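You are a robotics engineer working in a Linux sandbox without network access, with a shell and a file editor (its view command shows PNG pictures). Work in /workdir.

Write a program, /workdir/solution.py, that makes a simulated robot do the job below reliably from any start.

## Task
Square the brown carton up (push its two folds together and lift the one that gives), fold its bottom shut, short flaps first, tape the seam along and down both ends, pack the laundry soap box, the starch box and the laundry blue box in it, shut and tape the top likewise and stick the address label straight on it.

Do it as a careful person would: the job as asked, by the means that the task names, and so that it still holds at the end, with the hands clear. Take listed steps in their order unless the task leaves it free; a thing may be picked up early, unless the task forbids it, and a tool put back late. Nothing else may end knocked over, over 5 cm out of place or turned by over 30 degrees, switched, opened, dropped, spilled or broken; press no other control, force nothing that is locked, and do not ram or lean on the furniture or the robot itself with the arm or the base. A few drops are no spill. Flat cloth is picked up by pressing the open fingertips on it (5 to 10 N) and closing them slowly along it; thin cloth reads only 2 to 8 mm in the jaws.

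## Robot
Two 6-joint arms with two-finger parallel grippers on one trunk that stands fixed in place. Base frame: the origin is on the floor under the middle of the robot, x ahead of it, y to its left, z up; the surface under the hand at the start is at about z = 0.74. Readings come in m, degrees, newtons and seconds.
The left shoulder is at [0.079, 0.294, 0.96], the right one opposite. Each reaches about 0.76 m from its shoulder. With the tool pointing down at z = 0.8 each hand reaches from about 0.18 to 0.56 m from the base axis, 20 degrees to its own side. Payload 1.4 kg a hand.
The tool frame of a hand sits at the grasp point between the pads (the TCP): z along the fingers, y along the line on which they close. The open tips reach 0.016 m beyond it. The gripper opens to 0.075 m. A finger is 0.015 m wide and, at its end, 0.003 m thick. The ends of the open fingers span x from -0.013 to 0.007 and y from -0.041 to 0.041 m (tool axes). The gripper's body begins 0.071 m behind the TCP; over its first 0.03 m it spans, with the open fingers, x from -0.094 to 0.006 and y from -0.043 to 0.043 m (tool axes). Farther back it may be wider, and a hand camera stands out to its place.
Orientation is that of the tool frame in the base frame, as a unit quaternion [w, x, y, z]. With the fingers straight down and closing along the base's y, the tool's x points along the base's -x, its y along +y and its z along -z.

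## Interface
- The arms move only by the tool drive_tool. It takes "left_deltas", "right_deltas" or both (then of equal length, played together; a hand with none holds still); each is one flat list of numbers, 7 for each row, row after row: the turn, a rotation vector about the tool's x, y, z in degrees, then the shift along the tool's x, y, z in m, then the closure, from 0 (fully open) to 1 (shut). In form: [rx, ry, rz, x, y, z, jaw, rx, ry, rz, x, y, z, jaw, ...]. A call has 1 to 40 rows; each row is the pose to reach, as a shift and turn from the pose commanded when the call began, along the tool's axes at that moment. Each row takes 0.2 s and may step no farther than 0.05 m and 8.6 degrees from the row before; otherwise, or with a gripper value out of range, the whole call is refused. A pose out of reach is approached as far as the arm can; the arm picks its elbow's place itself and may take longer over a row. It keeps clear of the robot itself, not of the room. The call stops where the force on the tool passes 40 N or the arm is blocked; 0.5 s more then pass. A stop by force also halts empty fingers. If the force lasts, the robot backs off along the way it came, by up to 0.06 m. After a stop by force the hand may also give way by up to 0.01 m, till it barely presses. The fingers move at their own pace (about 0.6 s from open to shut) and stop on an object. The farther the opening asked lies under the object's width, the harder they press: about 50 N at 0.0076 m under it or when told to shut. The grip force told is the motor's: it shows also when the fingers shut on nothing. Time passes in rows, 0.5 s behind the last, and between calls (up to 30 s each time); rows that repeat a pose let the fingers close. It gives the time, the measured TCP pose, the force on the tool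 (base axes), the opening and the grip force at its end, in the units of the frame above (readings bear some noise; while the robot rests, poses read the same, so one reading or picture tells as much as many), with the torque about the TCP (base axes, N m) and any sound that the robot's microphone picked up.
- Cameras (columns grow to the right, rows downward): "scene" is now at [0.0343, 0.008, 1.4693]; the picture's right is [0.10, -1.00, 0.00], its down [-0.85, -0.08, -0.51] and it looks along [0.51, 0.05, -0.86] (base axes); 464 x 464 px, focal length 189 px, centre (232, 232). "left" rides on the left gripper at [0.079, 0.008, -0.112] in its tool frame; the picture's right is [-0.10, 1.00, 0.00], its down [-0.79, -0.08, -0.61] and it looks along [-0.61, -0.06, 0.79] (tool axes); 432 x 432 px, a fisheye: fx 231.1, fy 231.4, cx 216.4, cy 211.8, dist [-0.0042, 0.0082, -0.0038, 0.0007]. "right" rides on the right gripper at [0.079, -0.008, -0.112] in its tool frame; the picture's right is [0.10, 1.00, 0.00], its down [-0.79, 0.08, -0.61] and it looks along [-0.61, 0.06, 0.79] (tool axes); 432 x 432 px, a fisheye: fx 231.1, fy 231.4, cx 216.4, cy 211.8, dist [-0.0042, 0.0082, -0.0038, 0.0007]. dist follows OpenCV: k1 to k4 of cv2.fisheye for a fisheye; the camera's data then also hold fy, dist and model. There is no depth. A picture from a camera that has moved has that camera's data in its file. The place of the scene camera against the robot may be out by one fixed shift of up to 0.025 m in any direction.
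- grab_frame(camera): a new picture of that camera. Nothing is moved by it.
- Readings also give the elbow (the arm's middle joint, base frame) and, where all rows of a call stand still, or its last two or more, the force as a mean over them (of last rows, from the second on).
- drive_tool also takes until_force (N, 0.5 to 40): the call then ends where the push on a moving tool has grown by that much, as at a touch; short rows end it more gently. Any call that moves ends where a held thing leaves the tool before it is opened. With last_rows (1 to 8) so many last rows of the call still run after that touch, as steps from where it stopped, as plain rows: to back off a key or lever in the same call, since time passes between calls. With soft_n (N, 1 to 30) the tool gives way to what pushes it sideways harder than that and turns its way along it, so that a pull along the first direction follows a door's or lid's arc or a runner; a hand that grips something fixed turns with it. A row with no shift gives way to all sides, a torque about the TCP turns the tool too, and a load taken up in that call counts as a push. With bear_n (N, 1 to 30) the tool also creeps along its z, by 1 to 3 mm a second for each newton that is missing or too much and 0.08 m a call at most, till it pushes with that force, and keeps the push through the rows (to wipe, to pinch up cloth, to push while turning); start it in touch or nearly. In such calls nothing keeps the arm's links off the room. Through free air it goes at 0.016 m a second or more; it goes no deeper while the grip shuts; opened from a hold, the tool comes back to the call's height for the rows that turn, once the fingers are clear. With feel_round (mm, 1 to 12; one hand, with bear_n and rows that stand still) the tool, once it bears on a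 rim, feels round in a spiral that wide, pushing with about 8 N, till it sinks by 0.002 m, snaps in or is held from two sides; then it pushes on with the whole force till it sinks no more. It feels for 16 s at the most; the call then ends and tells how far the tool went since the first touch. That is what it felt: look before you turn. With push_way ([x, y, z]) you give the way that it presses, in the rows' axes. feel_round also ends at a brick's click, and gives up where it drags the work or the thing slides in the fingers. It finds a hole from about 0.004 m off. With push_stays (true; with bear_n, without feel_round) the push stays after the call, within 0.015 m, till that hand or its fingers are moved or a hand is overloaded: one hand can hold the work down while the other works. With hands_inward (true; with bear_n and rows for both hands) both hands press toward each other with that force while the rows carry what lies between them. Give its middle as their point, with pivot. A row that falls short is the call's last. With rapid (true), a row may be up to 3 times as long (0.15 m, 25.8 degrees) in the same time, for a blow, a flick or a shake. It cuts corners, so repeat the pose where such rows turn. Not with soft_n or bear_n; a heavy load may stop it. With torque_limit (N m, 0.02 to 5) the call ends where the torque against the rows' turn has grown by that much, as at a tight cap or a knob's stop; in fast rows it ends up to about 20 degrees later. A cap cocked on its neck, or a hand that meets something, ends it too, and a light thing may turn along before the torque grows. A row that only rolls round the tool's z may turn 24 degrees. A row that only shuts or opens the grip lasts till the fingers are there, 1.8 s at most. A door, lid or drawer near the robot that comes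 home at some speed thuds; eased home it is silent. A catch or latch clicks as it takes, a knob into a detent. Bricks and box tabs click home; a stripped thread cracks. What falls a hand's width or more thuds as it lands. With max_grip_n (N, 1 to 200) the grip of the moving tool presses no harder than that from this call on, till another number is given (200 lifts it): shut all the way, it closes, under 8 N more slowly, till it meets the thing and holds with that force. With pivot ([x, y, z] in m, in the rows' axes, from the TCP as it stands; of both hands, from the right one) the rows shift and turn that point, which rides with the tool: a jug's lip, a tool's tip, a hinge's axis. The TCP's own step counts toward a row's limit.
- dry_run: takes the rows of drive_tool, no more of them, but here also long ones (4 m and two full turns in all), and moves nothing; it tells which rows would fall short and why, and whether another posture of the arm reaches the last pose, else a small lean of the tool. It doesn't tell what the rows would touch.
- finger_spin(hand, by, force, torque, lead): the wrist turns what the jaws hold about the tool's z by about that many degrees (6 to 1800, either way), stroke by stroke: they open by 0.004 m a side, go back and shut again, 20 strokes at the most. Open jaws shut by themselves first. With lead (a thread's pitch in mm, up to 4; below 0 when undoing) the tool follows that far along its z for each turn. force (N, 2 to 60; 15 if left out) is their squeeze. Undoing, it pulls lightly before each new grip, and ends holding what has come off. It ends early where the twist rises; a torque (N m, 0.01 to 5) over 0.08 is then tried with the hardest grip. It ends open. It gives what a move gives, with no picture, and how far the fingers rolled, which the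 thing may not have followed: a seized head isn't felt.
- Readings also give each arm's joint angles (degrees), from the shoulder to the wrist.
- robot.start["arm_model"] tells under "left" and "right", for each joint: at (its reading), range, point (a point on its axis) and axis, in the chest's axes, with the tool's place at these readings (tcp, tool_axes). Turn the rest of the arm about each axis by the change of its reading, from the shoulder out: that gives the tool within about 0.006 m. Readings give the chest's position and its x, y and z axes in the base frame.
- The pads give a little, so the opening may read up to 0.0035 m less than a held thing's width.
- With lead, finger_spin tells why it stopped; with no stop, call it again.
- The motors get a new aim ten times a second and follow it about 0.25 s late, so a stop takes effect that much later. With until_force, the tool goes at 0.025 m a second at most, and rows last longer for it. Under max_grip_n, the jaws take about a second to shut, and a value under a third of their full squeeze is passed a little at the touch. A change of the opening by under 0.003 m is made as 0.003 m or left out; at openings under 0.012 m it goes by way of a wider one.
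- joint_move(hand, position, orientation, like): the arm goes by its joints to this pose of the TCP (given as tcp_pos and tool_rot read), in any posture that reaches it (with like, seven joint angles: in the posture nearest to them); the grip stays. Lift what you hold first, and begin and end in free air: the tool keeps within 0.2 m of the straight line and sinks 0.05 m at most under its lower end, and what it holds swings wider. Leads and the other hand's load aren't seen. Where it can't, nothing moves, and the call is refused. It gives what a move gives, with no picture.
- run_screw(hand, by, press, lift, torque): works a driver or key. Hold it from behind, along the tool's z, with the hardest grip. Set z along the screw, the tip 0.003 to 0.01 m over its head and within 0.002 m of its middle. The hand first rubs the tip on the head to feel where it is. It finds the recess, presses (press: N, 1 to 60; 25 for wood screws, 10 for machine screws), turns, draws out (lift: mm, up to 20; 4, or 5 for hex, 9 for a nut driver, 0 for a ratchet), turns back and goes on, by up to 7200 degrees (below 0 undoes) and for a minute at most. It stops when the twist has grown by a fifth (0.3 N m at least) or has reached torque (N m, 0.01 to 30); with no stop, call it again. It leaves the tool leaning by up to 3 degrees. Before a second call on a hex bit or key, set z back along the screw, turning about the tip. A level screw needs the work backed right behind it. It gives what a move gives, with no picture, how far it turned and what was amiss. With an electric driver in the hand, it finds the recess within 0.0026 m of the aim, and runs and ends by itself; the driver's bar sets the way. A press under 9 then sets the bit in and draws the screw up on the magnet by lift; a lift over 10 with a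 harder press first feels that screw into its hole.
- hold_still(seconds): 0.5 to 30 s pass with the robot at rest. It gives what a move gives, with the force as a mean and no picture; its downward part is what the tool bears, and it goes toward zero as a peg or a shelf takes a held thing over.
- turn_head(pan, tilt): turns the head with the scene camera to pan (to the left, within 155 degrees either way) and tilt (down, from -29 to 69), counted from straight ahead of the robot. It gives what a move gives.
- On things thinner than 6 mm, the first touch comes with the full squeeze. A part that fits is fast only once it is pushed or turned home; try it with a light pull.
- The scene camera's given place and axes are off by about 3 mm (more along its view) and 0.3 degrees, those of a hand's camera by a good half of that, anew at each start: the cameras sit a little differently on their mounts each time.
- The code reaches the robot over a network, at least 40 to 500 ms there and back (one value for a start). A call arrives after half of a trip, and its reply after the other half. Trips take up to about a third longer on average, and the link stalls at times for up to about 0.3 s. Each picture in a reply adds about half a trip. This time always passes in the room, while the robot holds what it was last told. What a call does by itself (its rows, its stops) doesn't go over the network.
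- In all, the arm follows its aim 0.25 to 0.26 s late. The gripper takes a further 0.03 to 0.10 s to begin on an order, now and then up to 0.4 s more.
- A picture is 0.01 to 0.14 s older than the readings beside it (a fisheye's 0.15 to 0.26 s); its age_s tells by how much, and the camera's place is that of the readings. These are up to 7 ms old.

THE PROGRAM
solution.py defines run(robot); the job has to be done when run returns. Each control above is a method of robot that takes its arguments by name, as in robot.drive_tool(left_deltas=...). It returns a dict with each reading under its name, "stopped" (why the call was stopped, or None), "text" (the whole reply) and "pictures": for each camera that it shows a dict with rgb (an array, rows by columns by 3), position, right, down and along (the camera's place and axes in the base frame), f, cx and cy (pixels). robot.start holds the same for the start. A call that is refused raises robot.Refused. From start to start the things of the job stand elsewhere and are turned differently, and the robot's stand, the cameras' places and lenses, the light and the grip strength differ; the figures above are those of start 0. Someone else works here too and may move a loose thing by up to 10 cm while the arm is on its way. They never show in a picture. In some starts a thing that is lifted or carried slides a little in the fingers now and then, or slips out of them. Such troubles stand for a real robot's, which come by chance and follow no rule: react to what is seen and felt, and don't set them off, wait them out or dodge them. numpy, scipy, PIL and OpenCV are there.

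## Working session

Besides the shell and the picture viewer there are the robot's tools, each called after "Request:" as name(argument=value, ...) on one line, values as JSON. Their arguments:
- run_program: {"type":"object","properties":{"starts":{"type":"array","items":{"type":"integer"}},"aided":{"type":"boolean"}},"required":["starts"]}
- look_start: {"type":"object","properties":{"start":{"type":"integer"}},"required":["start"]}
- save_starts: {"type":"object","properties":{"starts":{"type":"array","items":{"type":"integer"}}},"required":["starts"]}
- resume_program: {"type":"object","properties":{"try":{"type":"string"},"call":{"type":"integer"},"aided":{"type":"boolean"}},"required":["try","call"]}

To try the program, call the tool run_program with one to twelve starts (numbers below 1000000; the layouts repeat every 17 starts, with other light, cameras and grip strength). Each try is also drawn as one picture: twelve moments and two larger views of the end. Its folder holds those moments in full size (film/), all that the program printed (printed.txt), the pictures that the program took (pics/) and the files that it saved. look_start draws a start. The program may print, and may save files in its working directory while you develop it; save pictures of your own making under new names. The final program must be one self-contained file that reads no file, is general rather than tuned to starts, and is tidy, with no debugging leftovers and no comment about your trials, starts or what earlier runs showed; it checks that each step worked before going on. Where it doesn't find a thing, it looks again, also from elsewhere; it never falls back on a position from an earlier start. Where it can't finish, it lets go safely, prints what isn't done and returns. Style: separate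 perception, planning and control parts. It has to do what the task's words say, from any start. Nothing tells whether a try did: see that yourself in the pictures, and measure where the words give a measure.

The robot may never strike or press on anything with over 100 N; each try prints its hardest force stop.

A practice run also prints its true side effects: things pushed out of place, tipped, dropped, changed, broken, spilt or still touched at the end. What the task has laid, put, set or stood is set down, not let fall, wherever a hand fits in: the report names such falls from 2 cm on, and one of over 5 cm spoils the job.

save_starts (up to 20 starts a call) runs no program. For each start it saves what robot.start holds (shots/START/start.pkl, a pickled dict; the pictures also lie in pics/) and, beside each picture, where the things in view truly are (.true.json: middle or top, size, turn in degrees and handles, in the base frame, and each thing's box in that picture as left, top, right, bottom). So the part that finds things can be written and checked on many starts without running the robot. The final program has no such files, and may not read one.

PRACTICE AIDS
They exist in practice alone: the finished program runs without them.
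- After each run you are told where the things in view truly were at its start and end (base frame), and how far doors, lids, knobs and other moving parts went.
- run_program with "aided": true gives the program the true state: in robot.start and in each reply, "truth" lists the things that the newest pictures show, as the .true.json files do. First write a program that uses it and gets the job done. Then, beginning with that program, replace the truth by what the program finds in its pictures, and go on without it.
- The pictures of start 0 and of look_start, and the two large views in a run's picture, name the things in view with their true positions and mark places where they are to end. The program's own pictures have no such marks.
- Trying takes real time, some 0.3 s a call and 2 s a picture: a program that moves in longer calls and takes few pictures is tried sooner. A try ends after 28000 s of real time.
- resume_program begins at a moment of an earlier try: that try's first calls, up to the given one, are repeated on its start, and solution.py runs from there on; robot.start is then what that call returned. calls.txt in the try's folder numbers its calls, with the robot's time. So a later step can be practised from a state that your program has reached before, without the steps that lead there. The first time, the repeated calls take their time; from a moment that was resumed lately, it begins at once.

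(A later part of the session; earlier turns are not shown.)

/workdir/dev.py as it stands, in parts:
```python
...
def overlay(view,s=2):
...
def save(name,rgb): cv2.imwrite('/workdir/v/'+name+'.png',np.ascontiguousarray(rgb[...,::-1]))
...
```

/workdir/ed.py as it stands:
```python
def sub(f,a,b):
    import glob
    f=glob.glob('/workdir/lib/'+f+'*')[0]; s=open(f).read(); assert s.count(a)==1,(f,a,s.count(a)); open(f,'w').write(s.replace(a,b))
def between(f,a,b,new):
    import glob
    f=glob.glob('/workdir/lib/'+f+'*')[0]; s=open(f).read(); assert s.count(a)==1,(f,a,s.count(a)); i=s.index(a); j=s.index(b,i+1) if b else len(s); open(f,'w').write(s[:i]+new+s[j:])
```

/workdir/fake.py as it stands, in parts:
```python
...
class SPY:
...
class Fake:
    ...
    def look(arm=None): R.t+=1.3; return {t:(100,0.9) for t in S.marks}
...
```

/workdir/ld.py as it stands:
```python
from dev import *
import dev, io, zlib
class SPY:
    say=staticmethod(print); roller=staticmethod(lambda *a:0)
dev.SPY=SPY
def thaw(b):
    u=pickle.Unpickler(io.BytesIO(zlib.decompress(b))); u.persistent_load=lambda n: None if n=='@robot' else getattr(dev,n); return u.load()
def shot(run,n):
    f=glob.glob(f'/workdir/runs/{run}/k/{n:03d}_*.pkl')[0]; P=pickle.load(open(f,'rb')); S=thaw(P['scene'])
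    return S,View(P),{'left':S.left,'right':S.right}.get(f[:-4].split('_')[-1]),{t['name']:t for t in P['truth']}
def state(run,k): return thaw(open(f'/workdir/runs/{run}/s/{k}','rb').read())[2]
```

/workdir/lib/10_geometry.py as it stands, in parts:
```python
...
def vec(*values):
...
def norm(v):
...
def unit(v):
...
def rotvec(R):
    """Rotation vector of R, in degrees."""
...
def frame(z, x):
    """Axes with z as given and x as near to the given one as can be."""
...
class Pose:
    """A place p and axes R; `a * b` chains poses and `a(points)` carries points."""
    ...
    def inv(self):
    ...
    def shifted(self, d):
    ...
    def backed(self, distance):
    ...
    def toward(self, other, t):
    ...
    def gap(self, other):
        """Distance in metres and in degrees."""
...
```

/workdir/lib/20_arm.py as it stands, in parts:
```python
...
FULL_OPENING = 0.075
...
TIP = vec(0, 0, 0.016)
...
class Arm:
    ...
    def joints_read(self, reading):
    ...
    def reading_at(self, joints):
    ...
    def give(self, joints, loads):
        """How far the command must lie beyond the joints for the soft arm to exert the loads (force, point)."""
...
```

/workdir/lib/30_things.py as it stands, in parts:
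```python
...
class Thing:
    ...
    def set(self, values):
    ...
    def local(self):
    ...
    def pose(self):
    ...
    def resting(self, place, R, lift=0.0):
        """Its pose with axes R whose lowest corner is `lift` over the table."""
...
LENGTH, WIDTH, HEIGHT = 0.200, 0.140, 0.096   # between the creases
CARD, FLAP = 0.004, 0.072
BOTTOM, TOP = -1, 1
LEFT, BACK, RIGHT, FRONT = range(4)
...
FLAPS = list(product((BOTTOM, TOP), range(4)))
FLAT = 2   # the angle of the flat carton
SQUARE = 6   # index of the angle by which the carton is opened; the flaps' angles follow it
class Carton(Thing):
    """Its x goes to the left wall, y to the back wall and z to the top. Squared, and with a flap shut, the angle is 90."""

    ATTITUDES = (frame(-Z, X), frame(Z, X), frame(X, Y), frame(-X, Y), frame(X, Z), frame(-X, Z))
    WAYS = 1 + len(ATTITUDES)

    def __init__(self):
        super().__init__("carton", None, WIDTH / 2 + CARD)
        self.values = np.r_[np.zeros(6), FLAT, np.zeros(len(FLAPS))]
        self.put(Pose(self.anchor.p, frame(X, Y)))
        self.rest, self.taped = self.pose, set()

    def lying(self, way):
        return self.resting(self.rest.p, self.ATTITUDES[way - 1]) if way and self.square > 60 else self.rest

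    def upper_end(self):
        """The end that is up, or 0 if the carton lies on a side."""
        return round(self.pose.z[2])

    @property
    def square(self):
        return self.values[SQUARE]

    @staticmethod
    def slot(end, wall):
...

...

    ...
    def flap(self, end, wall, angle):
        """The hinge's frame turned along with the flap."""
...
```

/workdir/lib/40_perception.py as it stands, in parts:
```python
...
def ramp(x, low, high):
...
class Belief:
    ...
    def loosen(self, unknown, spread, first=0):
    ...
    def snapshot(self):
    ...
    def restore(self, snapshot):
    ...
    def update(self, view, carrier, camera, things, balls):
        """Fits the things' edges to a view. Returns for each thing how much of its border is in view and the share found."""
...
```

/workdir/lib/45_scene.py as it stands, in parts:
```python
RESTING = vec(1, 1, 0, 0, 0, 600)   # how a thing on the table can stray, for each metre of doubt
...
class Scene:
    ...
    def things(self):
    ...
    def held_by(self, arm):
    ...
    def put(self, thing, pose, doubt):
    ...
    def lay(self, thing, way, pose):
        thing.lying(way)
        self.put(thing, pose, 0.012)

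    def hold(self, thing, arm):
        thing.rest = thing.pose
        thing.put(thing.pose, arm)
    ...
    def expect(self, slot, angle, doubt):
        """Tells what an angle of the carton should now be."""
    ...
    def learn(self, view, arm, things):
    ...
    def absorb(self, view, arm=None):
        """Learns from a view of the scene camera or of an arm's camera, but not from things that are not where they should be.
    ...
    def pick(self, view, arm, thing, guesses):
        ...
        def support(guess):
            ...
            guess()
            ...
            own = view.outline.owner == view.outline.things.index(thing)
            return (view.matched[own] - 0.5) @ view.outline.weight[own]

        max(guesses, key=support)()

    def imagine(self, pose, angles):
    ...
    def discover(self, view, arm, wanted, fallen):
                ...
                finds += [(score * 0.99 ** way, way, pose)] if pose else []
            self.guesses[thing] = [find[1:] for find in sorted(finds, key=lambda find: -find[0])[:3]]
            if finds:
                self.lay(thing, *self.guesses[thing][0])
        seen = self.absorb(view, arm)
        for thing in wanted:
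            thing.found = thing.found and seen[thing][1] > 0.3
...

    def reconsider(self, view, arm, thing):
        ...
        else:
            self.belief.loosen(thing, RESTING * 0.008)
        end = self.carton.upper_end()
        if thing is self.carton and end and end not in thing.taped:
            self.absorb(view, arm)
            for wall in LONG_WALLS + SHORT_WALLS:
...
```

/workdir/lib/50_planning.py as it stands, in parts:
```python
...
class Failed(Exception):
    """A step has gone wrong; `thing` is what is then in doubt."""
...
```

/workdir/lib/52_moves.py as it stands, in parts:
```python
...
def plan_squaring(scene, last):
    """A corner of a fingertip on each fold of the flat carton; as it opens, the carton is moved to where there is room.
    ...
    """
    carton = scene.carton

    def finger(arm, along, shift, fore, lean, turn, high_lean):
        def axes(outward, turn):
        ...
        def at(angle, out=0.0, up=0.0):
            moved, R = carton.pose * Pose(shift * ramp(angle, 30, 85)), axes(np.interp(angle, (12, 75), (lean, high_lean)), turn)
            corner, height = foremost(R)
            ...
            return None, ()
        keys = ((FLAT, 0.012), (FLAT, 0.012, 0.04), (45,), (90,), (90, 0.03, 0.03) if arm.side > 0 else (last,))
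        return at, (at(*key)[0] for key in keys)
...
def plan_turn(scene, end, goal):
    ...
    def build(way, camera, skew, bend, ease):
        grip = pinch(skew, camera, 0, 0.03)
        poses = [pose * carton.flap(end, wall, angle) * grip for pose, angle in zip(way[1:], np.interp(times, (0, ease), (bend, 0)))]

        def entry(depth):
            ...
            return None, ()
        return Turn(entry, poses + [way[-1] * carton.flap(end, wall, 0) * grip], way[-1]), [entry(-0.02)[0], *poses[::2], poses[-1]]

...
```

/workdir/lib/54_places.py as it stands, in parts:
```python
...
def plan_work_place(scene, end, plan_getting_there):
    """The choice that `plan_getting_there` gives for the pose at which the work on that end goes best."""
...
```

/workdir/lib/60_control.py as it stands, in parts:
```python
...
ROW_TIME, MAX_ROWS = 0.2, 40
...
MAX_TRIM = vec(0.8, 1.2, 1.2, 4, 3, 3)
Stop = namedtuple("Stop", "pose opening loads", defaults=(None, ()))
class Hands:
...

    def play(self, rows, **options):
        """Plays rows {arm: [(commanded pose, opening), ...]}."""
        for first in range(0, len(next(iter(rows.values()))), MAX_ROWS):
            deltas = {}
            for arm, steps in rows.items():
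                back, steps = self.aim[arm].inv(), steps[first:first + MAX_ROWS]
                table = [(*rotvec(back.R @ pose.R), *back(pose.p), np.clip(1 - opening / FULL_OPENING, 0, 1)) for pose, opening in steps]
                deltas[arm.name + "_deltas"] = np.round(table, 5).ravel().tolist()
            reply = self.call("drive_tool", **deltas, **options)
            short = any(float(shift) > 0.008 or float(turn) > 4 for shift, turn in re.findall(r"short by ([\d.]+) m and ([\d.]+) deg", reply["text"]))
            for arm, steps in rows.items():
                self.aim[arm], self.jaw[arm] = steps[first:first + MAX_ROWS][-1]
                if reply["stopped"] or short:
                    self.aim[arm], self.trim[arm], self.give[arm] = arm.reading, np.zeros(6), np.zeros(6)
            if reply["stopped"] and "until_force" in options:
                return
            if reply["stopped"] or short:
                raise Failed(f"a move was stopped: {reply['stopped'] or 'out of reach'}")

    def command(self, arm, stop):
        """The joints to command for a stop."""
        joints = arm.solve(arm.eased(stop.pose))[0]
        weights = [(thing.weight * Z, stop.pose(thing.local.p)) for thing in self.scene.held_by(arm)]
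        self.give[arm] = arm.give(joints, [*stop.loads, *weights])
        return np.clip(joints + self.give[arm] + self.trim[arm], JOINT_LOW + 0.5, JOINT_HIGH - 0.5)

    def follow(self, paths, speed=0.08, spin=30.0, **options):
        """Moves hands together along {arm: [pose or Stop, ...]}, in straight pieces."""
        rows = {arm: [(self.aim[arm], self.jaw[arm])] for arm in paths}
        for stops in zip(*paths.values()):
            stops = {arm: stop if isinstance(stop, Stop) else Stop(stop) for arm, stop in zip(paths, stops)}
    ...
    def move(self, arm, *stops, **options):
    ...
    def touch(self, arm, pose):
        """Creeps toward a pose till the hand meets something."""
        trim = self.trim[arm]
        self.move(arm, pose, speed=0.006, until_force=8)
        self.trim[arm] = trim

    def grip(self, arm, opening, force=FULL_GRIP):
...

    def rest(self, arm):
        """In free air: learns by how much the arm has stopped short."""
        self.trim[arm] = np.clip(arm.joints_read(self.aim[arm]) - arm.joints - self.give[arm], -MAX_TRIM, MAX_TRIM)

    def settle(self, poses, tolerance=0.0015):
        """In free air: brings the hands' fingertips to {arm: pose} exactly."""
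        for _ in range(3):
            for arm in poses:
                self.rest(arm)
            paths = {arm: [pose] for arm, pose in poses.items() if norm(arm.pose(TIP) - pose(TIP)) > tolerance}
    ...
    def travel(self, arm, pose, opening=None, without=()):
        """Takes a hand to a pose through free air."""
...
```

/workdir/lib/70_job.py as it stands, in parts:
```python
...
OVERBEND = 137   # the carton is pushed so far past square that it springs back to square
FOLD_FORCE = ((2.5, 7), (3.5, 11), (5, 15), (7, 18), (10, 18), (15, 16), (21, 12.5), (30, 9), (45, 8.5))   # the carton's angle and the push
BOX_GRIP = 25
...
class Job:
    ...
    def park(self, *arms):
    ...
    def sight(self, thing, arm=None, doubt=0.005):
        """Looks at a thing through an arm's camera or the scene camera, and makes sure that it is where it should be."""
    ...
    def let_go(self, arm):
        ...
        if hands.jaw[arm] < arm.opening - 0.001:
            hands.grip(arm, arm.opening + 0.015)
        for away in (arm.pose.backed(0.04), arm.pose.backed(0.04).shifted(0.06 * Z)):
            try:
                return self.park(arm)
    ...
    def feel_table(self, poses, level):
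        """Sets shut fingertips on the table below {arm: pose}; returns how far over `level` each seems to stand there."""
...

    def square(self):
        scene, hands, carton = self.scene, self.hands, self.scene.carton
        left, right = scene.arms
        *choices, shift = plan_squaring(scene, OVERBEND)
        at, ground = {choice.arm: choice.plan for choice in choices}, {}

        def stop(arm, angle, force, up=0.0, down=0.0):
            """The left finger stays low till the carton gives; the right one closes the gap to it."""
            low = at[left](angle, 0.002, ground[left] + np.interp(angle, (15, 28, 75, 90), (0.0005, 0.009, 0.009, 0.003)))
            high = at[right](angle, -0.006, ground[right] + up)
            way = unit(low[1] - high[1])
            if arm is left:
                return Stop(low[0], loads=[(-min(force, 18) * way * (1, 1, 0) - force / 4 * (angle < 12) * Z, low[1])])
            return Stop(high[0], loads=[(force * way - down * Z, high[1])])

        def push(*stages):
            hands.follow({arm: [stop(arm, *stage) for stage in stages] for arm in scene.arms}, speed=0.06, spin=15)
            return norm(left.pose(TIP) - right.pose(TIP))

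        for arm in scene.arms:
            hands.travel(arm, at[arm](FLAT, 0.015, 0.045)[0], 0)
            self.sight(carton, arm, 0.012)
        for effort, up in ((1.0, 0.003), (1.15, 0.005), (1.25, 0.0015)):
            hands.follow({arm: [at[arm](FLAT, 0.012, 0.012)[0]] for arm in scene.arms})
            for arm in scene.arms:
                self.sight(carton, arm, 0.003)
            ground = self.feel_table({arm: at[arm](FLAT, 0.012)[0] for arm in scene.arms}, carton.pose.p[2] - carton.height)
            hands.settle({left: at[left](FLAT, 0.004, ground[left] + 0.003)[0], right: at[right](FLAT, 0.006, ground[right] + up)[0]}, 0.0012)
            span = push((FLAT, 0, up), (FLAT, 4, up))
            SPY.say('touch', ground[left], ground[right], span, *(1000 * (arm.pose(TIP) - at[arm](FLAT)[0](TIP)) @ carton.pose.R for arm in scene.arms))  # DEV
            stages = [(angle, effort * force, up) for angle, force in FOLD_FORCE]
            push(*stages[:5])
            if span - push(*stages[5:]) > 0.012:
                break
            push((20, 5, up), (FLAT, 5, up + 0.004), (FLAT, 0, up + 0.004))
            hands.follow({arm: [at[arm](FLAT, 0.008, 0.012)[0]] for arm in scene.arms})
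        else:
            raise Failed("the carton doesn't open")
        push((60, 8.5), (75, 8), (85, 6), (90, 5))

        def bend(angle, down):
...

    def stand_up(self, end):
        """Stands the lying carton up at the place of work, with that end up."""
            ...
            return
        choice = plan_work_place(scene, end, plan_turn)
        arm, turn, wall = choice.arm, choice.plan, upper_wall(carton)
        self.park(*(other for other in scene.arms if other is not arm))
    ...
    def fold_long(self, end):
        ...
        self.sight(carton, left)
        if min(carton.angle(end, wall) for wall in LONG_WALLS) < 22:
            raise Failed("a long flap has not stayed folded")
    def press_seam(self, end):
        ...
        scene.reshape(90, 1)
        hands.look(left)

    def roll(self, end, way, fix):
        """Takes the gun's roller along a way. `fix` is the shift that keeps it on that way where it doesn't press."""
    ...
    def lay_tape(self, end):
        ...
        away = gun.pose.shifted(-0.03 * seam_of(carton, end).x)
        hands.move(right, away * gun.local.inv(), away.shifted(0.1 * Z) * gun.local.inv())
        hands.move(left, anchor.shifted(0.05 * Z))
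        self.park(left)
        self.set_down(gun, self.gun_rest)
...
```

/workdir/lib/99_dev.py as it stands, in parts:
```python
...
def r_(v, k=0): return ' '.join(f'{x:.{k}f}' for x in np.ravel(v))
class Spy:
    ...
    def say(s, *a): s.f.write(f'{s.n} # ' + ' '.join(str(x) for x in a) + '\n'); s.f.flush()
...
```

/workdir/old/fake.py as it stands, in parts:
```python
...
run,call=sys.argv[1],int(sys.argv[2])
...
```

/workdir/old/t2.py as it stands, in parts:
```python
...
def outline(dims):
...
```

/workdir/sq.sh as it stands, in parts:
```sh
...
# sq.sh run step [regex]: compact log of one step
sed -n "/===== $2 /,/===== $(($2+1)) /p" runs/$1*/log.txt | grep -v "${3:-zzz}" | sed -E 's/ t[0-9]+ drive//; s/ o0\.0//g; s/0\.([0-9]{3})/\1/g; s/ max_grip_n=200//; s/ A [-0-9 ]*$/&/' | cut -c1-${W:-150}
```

View /workdir/v/m.png

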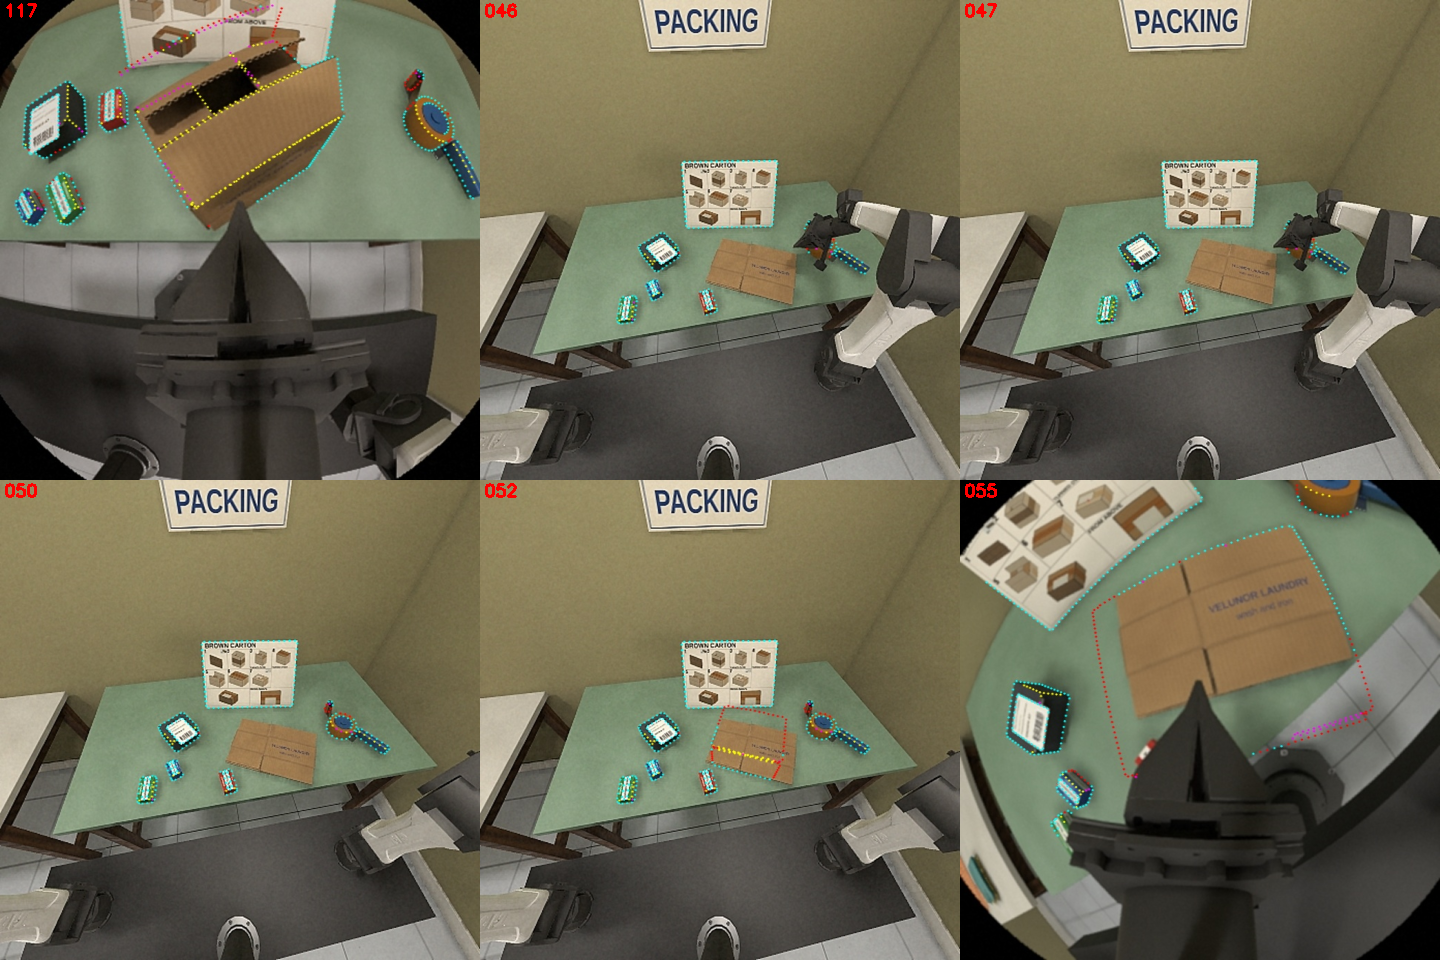

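```bash
cd /workdir; grep -h "commanded pose now lies" runs/085_start1/log.txt | head -1 | sed 's/.*!!//'; for r in runs/07[0-2]* runs/085*; do grep -A3 "# touch" $r/log.txt 2>/dev/null | tr '\n' ' ' | sed -E 's/([0-9]+ # touch)/\n\1/g' | grep touch | while read l; do echo "$(basename $r) $(echo "$l" | sed -E 's/.*touch ([^[]*)(\[[^]]*\] \[[^]]*\]).*/\2/') $(echo "$l" | grep -o 'sq[0-9]*' | tr '\n' ' ') $(grep plan_squaring $r/log.txt | head -1 | sed -E 's/.*right c//; s/ high.*//')"; done; done | cut -c1-150; sed -n '/===== 3/,/^78 /p' runs/085_start4/log.txt | sed -E 's/ t[0-9]+ drive//; s/ o0\.0//g; s/0\.([0-9]{3})/\1/g; s/ max_grip_n=200//' | cut -c1-150 | head -26
```

```text
 stopped in row 15 (right hand): the force on the tool changed by as much as was asked; the commanded pose now lies on the row's line, as far along as the tool got
072_start0 [ 1.43  -1.035 -0.307] [ 6.639  2.41  -0.897] sq9 sq46 sq96  0.0 fore=15 turn=0 lean=38
072_start11 [ 0.071 -1.393 -0.433] [5.825 1.394 0.026] sq10 sq46 sq95  0.0 fore=15 turn=0 lean=38
072_start5 [ 3.274  1.591 -0.156] [11.588  0.332 -2.799] sq8 sq44 sq94  0.7 fore=30 turn=-15 lean=38
085_start0 [ 0.903  0.519 -0.371] [ 5.938  3.5   -0.378] sq9 sq46 sq97  0.0 fore=15 turn=0 lean=38
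085_start1 [-3.66   1.881  1.516] [ 8.084  5.449 -0.48 ]  0.0 fore=15 turn=0 lean=38
085_start4 [ 1.152 -0.166 -0.65 ] [4.649 7.302 2.974] sq8 sq46 sq104  1.3 fore=15 turn=0 lean=30
085_start5 [-0.463  4.984  0.674] [8.705 4.415 0.244] sq9 sq48 sq98  0.7 fore=30 turn=-15 lean=38
46 # ===== 3 stand the carton bottom up real 136
46 # goal [ 0.41 -0.23  0.86] 120
46 # plan_work_place right c35.7 camera=-1 skew=24 bend=-35 ease=0.5 (16s)
47 R21 R[363 -266 880 F -1 1 3 o74.7] 
48 look right carton 206/0.75 [-1 6 -1] blue 12/0.47 [-5 7 0] A 82 0 0 0 0 0 0 0 0
49 R2 R[369 -269 881 F 0 -1 0 o74.7] T0,0,0,0
50 R5 R[424 -260 883 F -2 -0 1 o74.7] 
51 R4 R[435 -256 900 F -1 -0 -1 o20.3] sq78 B1,-2,0,1 @509 -216 752 y-80 t6
52 R1 R[439 -256 905 F -0 0 1 o3.9] sq74 B1,-24,0,1 @512 -209 745 y-82 t4
53 R20 R[513 -205 998 F -2 -2 5 o3.2] sq73 B1,-9,0,1 T-1,0,0,0 @416 -228 854 y-63 t68 !! stopped in row 20 (right hand): the force on the tool passed 
53 # MISHAP a move was stopped: stopped in row 20 (right hand): the force on the tool passed its limit at 40 N (the readings are from after the stop);
54 t117 hold_ seconds=1 @415 -228 853 y-64 t68
55 R1 R[514 -206 1.001 F -0 -1 8 o17.8] sq74 @414 -230 852 y-64 t67
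56 R23 R[127 -520 1.010 F 0 -2 -0 o18.1] sq62 T-1,0,1,0 @429 -394 742 y-106 t0
57 look scene carton 72/0.05 [70 178 -1] A 82 0 0 0 0 0 0 0 0
58 t124 turn_ pan=-10 tilt=50 
59 look scene carton 69/0.50 [-22 -6 -1] A 82 0 0 0 0 0 0 0 0
60 t127 turn_ pan=-10 tilt=50 
60 # plan_view right c0.1 azimuth=180 elevation=60 distance=0.34 roll=-45 aside=-22 (0s)
61 R13 R[284 -437 984 F 0 -2 1] 
62 look right carton 159/0.49 [-29 -29 -0] A 82 0 0 0 0 0 0 0 0
63 R13 R[139 -532 998 F -0 0 -0] 
63 # goal [ 0.41 -0.23  0.86] 120
63 # plan_work_place right c37.2 camera=1 skew=48 bend=-25 ease=0.5 (17s)
64 R11 R[377 -575 894 F -0 3 1 o75.0] 
65 look right carton 155/0.15 [-29 -29 -0] A 82 0 0 0 0 0 0 0 0
```

```bash
cd /workdir; python3 - <<'EOF'
from ld import *
S,v,a,T=shot('085_start0',117)
c=S.carton; print(c.values[6:])
ims=[]
for ang in (80,60,40,20,0):
    b=S.belief.snapshot(); S.expect(c.slot(BOTTOM,BACK),ang,9); r=S.learn(v,a,S.things())[c]; own=v.outline.owner==v.outline.things.index(c)
    print(ang,c.values[7:11],r,own.sum(),(v.matched[own]-0.5)@v.outline.weight[own],v.matched[own]@v.outline.weight[own], (v.matched[own]-0.5).sum())
    if ang in(60,0): ims.append(overlay(v)[:460,180:700])
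    S.belief.restore(b)
save('m',np.hstack(ims))
EOF
```

```text
[86.984 80.    20.    80.    40.    -0.    -0.    -0.    -0.   ]
80 [81.195 89.615 84.354 32.089] (116, 0.8710307382573896) 279 12.13868900393982 31.722458665414937 97.66230663994244
60 [90.498 52.636 85.041 32.127] (133, 0.8198192686212318) 346 13.558028323504775 35.79633186914111 118.69992177022966
40 [89.79  52.567 85.652 31.883] (133, 0.823062923609301) 344 13.797903389567546 35.36707418590708 121.82260658307662
20 [89.628 52.499 85.026 31.949] (133, 0.8236098199798454) 346 14.190041308796308 36.41187258158964 121.71724890295735
0 [ 89.592 -12.98   80.726  31.851] (117, 0.7162964166868923) 350 6.4436898997952605 28.924429337527098 58.497595565334514
```

View /workdir/v/m.png

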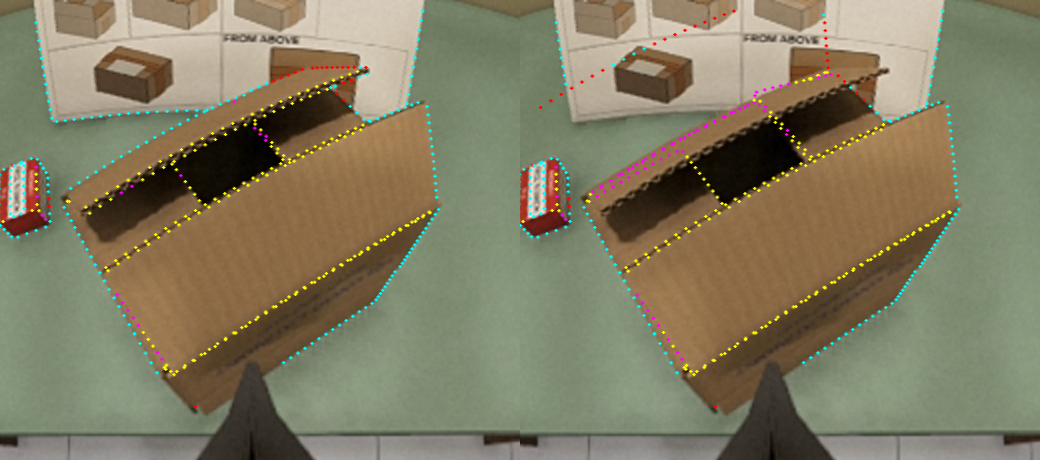

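```bash
cd /workdir; cat > /tmp/e.py <<'EOF'
from ed import *
between('60','    def play(self','    def command(','''    def play(self, rows, **options):
        """Plays rows {arm: [(commanded pose, opening), ...]}, and keeps track of where the command has got to."""
        while any(rows.values()):
            deltas, count = {}, min(MAX_ROWS, *map(len, rows.values()))
            for arm, steps in rows.items():
                back = self.aim[arm].inv()
                table = [(*rotvec(back.R @ pose.R), *back(pose.p), np.clip(1 - opening / FULL_OPENING, 0, 1)) for pose, opening in steps[:count]]
                deltas[arm.name + "_deltas"] = np.round(table, 5).ravel().tolist()
            reply = self.call("drive_tool", **deltas, **options)
            shorts = re.findall(r"(left|right) hand out of reach.*?row (\\d+).*?short by ([\\d.]+) m and ([\\d.]+) deg", reply["text"])
            count = min([count, *map(int, re.findall(r"stopped in row (\\d+)", reply["text"])), *(int(short[1]) for short in shorts)])
            shorts = {name: vec(float(shift), float(turn)) for name, _, shift, turn in shorts}
            for arm, steps in rows.items():
                before, (asked, self.jaw[arm]) = steps[count - 2][0] if count > 1 else self.aim[arm], steps[count - 1]
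                self.aim[arm] = asked.toward(before, min(1.0, np.max(shorts.get(arm.name, 0) / np.maximum(asked.gap(before), (1e-4, 1)))))
                if "lies on the row's line" in reply["text"]:
                    way = steps[-1][0].p - rows[arm][0][0].p
                    self.aim[arm] = asked.shifted(way * ((arm.reading.p - asked.p) @ way) / max(way @ way, 1e-10))
                elif reply["stopped"]:
                    self.aim[arm], self.trim[arm], self.give[arm] = arm.reading, np.zeros(6), np.zeros(6)
            if reply["stopped"] and "until_force" in options:
                return
            if reply["stopped"]:
                dropped = [thing for arm in rows for thing in self.scene.held_by(arm) if "left the tool" in reply["text"]]
                raise Failed(f"a move was {reply['stopped']}", *dropped[:1])
            if any(np.any(short > (0.008, 4)) for short in shorts.values()):
                raise Failed("a hand could not get to where it was to go")
            rows = {arm: steps[count:] for arm, steps in rows.items()}

''')
sub('60','''        trim = self.trim[arm]
        self.move(arm, pose, speed=0.006, until_force=8)
        self.trim[arm] = trim
''','''        self.move(arm, pose, speed=0.006, until_force=8)
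''')
between('60','    def rest(self','    def settle','''    def rest(self, arm):
        """In free air: learns by how much the arm has stopped short. More than the joints can trail is an error in the aim."""
        lag = arm.joints_read(self.aim[arm]) - arm.joints - self.give[arm]
        self.trim[arm] = np.clip(lag, -MAX_TRIM, MAX_TRIM)
        if np.any(np.abs(lag) > 1.5 * MAX_TRIM):
            SPY.say('resync', arm.name, np.round(lag, 1))  # DEV
            self.aim[arm] = arm.reading_at(arm.joints + self.give[arm] + self.trim[arm])

''')
sub('45','''            return (view.matched[own] - 0.5) @ view.outline.weight[own]

        max(guesses, key=support)()
''','''            return np.sum(view.matched[own] - 0.5)

        max(guesses, key=support)()
        self.learn(view, arm, self.things())
''')
sub('45','''        thing.lying(way)
        self.put(thing, pose, 0.012)
''','''        thing.lying(way)
        self.put(thing, pose, 0.012)
        if thing is self.carton:
            self.expect(SQUARE, thing.square, 0.5 if thing.taped else min(thing.square / 4, 9))
''')
between('30','    ATTITUDES = (','    def upper_end','''    ATTITUDES = (frame(-Z, X), frame(Z, X), frame(X, Y), frame(-X, Y), frame(X, Z), frame(-X, Z))
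    OPENINGS = (FLAT, 22, 42, 62, 82)
    WAYS = len(OPENINGS) + len(ATTITUDES)

    def __init__(self):
        super().__init__("carton", None, WIDTH / 2 + CARD)
        self.values = np.r_[np.zeros(6), FLAT, np.zeros(len(FLAPS))]
        self.put(Pose(self.anchor.p, frame(X, Y)))
        self.rest, self.taped = self.pose, set()

    def lying(self, way):
        """The first ways keep its last attitude and differ in how far it is opened."""
        folded = self.values[SQUARE + 1:].max() > 40
        if way >= len(self.OPENINGS):
            self.values[SQUARE] = 89 if folded else 80
            return self.resting(self.rest.p, self.ATTITUDES[way - len(self.OPENINGS)])
        self.values[SQUARE] = 89 if folded else self.OPENINGS[way]
        return self.resting(self.rest.p, self.rest.R)

''')
sub('45','''            self.guesses[thing] = [find[1:] for find in sorted(finds, key=lambda find: -find[0])[:3]]''','''            self.guesses[thing] = [find[1:] for find in sorted(finds, key=lambda find: -find[0])[:6]]''')
sub('45','''            self.absorb(view, arm)
            for wall in LONG''','''            for wall in LONG''')
sub('45','''        else:
            self.belief.loosen(thing, RESTING * 0.008)
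''','''        else:
            self.belief.loosen(thing, RESTING * 0.008)
            self.absorb(view, arm)
''')
sub('52','''        poses = [pose * carton.flap(end, wall, angle) * grip for pose, angle in zip(way[1:], np.interp(times, (0, ease), (bend, 0)))]
''','''        hanging = min(0.7 * bend + 14, 0) - 6   # the flap's angle as the carton hangs from it
        poses = [pose * carton.flap(end, wall, angle) * grip for pose, angle in zip(way[1:], np.interp(times, (0, ease), (bend, hanging)))]
''')
sub('52','way[-1] * carton.flap(end, wall, 0) * grip]','way[-1] * carton.flap(end, wall, hanging) * grip]')
sub('52','''shift * ramp(angle, 30, 85))''','''shift * ramp(angle, max(30, start), 88))''')
sub('52','''    carton = scene.carton

    def finger(''','''    carton, start = scene.carton, max(scene.carton.square, FLAT)

    def finger(''')
sub('52','''keys = ((FLAT, 0.012), (FLAT, 0.012, 0.04), (45,), (90,),''','''keys = ((start, 0.012), (start, 0.012, 0.04), (max(start, 45),), (90,),''')
sub('70','''            hands.grip(arm, arm.opening + 0.015)
''','''            hands.grip(arm, arm.opening + 0.015)
            hands.move(arm, arm.pose.backed(0.055), until_force=20)
''')
between('70','    def square(self):','    def stand_up','''    def square(self):
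        scene, hands, carton = self.scene, self.hands, self.scene.carton
        left, right = scene.arms
        if carton.square > SQUARE_ENOUGH:
            return
        *choices, shift = plan_squaring(scene, OVERBEND)
        at, ground = {choice.arm: choice.plan for choice in choices}, dict.fromkeys(scene.arms, 0.0)
        start = FLAT if carton.square < 10 else carton.square

        def stop(arm, angle, force, up=0.0, down=0.0):
            """The left finger stays low till the carton gives; the right one closes the gap to it."""
            low = at[left](angle, 0.002, ground[left] + np.interp(angle, (15, 28, 75, 90), (0.0005, 0.009, 0.009, 0.003)))
            high = at[right](angle, -0.006, ground[right] + up)
            way = unit(low[1] - high[1])
            if arm is left:
                return Stop(low[0], loads=[(-min(force, 18) * way * (1, 1, 0) - force / 4 * (angle < 12) * Z, low[1])])
            return Stop(high[0], loads=[(force * way - down * Z, high[1])])

        def push(*stages):
            """Returns how far apart the fingertips then are."""
            hands.follow({arm: [stop(arm, *stage) for stage in stages] for arm in scene.arms}, speed=0.06, spin=15)
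            SPY.say('push', stages[-1], *(np.round(1000 * (arm.pose(TIP) - at[arm](stages[-1][0])[0](TIP)) @ carton.pose.R) for arm in scene.arms))  # DEV
            return norm(left.pose(TIP) - right.pose(TIP))

        def open_up(effort, up):
            """Pushes the folds of the flat carton together; tells whether it has given."""
            hands.follow({arm: [at[arm](FLAT, 0.012, 0.012)[0]] for arm in scene.arms})
            for arm in scene.arms:
                self.sight(carton, arm, 0.003)
            ground.update(self.feel_table({arm: at[arm](FLAT, 0.012)[0] for arm in scene.arms}, carton.pose.p[2] - carton.height))
            hands.settle({left: at[left](FLAT, 0.004, ground[left] + 0.003)[0], right: at[right](FLAT, 0.006, ground[right] + up)[0]}, 0.0012)
            span = push((FLAT, 0, up), (FLAT, 4, up))
            stages = [(angle, effort * force, up) for angle, force in FOLD_FORCE]
            if span - push(*stages[:3]) < 0.015 and span - push(*stages[3:5]) < 0.03 and span - push(*stages[5:]) > 0.012:
                return True
            push((20, 5, up), (FLAT, 5, up + 0.004), (FLAT, 0, up + 0.004))
            hands.follow({arm: [at[arm](FLAT, 0.008, 0.012)[0]] for arm in scene.arms})
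            return False

        def bend(angle, down):
            return stop(right, angle, max(0, 3 - abs(angle - 92) / 10), 0, down)

        for arm in scene.arms:
            hands.travel(arm, at[arm](start, 0.015, 0.045)[0], 0)
            self.sight(carton, arm, 0.012)
        if start > FLAT:
            hands.settle({arm: at[arm](start, 0.015, 0.009 * (arm is left))[0] for arm in scene.arms}, 0.002)
            push((start, 0), (start, 5))
        elif not any(open_up(*tactic) for tactic in ((1.0, 0.002), (1.15, 0.0), (1.25, 0.004))):
            raise Failed("the carton doesn't open")
        push(*((angle, force) for angle, force in ((45, 8.5), (60, 8.5), (75, 8), (85, 6), (90, 5)) if angle > start))
        hands.move(right, bend(92, 8), speed=0.05, spin=12)
        hands.move(left, at[left](90, 0.02, 0.01)[0], at[left](90, 0.04, 0.04)[0])
        bends = [bend(angle, np.interp(angle, (100, 140), (8, 4))) for angle in np.linspace(100, OVERBEND, 6)]
        returns = [bend(angle, 2) for angle in np.linspace(OVERBEND - 10, 95, 5)]
        returns += [at[right](88, -0.002)[0], at[right](80, 0.04, 0.03)[0]]
        scene.put(carton, carton.pose * Pose(shift + 0.005 * X), 0.008)
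        scene.expect(SQUARE, 92, 4)
        self.park(left)
        hands.move(right, *bends, speed=0.07, spin=12)
        hands.move(right, *returns, speed=0.07, spin=12)
        scene.expect(SQUARE, 80, 7)
        self.sight(carton, None, 0.01)
        if carton.square < SQUARE_ENOUGH:
            raise Failed("the carton is not square")

''')
sub('70','''FOLD_FORCE = (''','''SQUARE_ENOUGH = 70   # from here on the folded flaps pull it square
FOLD_FORCE = (''')
sub('70','''        choice = plan_work_place(scene, end, plan_turn)
''','''        self.square()
        choice = plan_work_place(scene, end, plan_turn)
''')
sub('70','''        hands.look(left)

    def roll(''','''        self.sight(carton, left, 0.004)

    def roll(''')
sub('70','''        hands.move(right, away * gun.local.inv(), away.shifted(0.1 * Z) * gun.local.inv())
        hands.move(left, anchor.shifted(0.05 * Z))
''','''        hands.move(right, away * gun.local.inv())
        hands.move(left, anchor.shifted(0.012 * Z))
''')
EOF
python3 /tmp/e.py; grep -n "push((45\|(45, 8.5)" lib/70_job.py | cut -c1-80; sed -n '/    def toward/,/def nudge/p' lib/10_geometry.py; cat > rs.sh <<'EOF'
#!/bin/bash
# rs.sh run-prefix: one line for each try
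for r in runs/$1*; do echo -n "$(basename $r): "; grep -E "MISHAP|FAILED|=====|resync" $r/log.txt | sed -E 's/^[0-9]+ # ===== ([0-9]+) .*/\1/; s/# (MISHAP )?//; s/; the commanded.*//; s/a move was stopped in //; s/the force on the tool passed its limit at//; s/\(the readings.*//' | tr '\n' '|' | cut -c1-${W:-700}; echo; done
EOF
chmod +x rs.sh; (OMP_NUM_THREADS=1 timeout 570 python3 fake.py 0 4) 2>&1 | cut -c1-400
```

```text
10:FOLD_FORCE = ((2.5, 7), (3.5, 11), (5, 15), (7, 18), (10, 18), (15, 16), (21,
258:        push(*((angle, force) for angle, force in ((45, 8.5), (60, 8.5), (75
    def toward(self, other, t):
        return Pose(self.p + t * (other.p - self.p), self.R @ from_rotvec(t * rotvec(self.R.T @ other.R)))

    def gap(self, other):
        """Distance in metres and in degrees."""
        return norm(self.p - other.p), norm(rotvec(self.R.T @ other.R))


def nudge(values):
0 sim 1090 calls 339 real 63 
4 sim 1046 calls 324 real 147 
```

```bash
cd /workdir; ls; wc -l lib/*.py; cat mk.py; cat rs.sh; cat sq.sh
```

```text
__pycache__
armerr.pkl
dev.py
ed.py
exp
fake.py
go.sh
lay.py
layouts.py
ld.py
lg.sh
lib
lib.py
lq.sh
mk.py
mk.sh
mont.py
off.py
off1.py
off2.py
off3.py
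off4.py
off5.py
old
p1.py
p2.py
pics
rs.sh
runs
sc.sh
shots
solution.py
sq.sh
src
start0
v
   137 lib/10_geometry.py
   151 lib/20_arm.py
   239 lib/30_things.py
   316 lib/40_perception.py
   169 lib/45_scene.py
   144 lib/50_planning.py
   437 lib/52_moves.py
    76 lib/54_places.py
   144 lib/60_control.py
   579 lib/70_job.py
   104 lib/99_dev.py
  2496 total
#!/usr/bin/env python3
"""mk.py last retry [run:step ...]: dev build"""
import sys,glob,base64,os,py_compile
os.chdir('/workdir'); saved=[]
for a in sys.argv[3:]:
    r,k=a.split(':'); d=glob.glob(f'runs/{r}*')[0]
    _,n,t=[l.split() for l in open(d+'/s/index') if l.split()[0]==k][0]; saved.append((float(t),base64.b64encode(open(f'{d}/s/{k}','rb').read()).decode())); print(d,'call',n)
s=''.join(open(f).read() for f in sorted(glob.glob('lib/[0-8]*.py')))+f'\nFINE,LAST,RETRY,SAVED=[{os.environ.get("FINE","")}],{sys.argv[1]},{sys.argv[2]},{saved!r}\n'+open('lib/99_dev.py').read()+(open(os.environ['EXP']).read() if 'EXP' in os.environ else '')
open('solution.py','w').write(s); py_compile.compile('solution.py',doraise=True)
#!/bin/bash
# rs.sh run-prefix: one line for each try
for r in runs/$1*; do echo -n "$(basename $r): "; grep -E "MISHAP|FAILED|=====|resync" $r/log.txt | sed -E 's/^[0-9]+ # ===== ([0-9]+) .*/\1/; s/# (MISHAP )?//; s/; the commanded.*//; s/a move was stopped in //; s/the force on the tool passed its limit at//; s/\(the readings.*//' | tr '\n' '|' | cut -c1-${W:-700}; echo; done
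#!/bin/bash
# sq.sh run step [regex]: compact log of one step
sed -n "/===== $2 /,/===== $(($2+1)) /p" runs/$1*/log.txt | grep -v "${3:-zzz}" | sed -E 's/ t[0-9]+ drive//; s/ o0\.0//g; s/0\.([0-9]{3})/\1/g; s/ max_grip_n=200//; s/ A [-0-9 ]*$/&/' | cut -c1-${W:-150}
```

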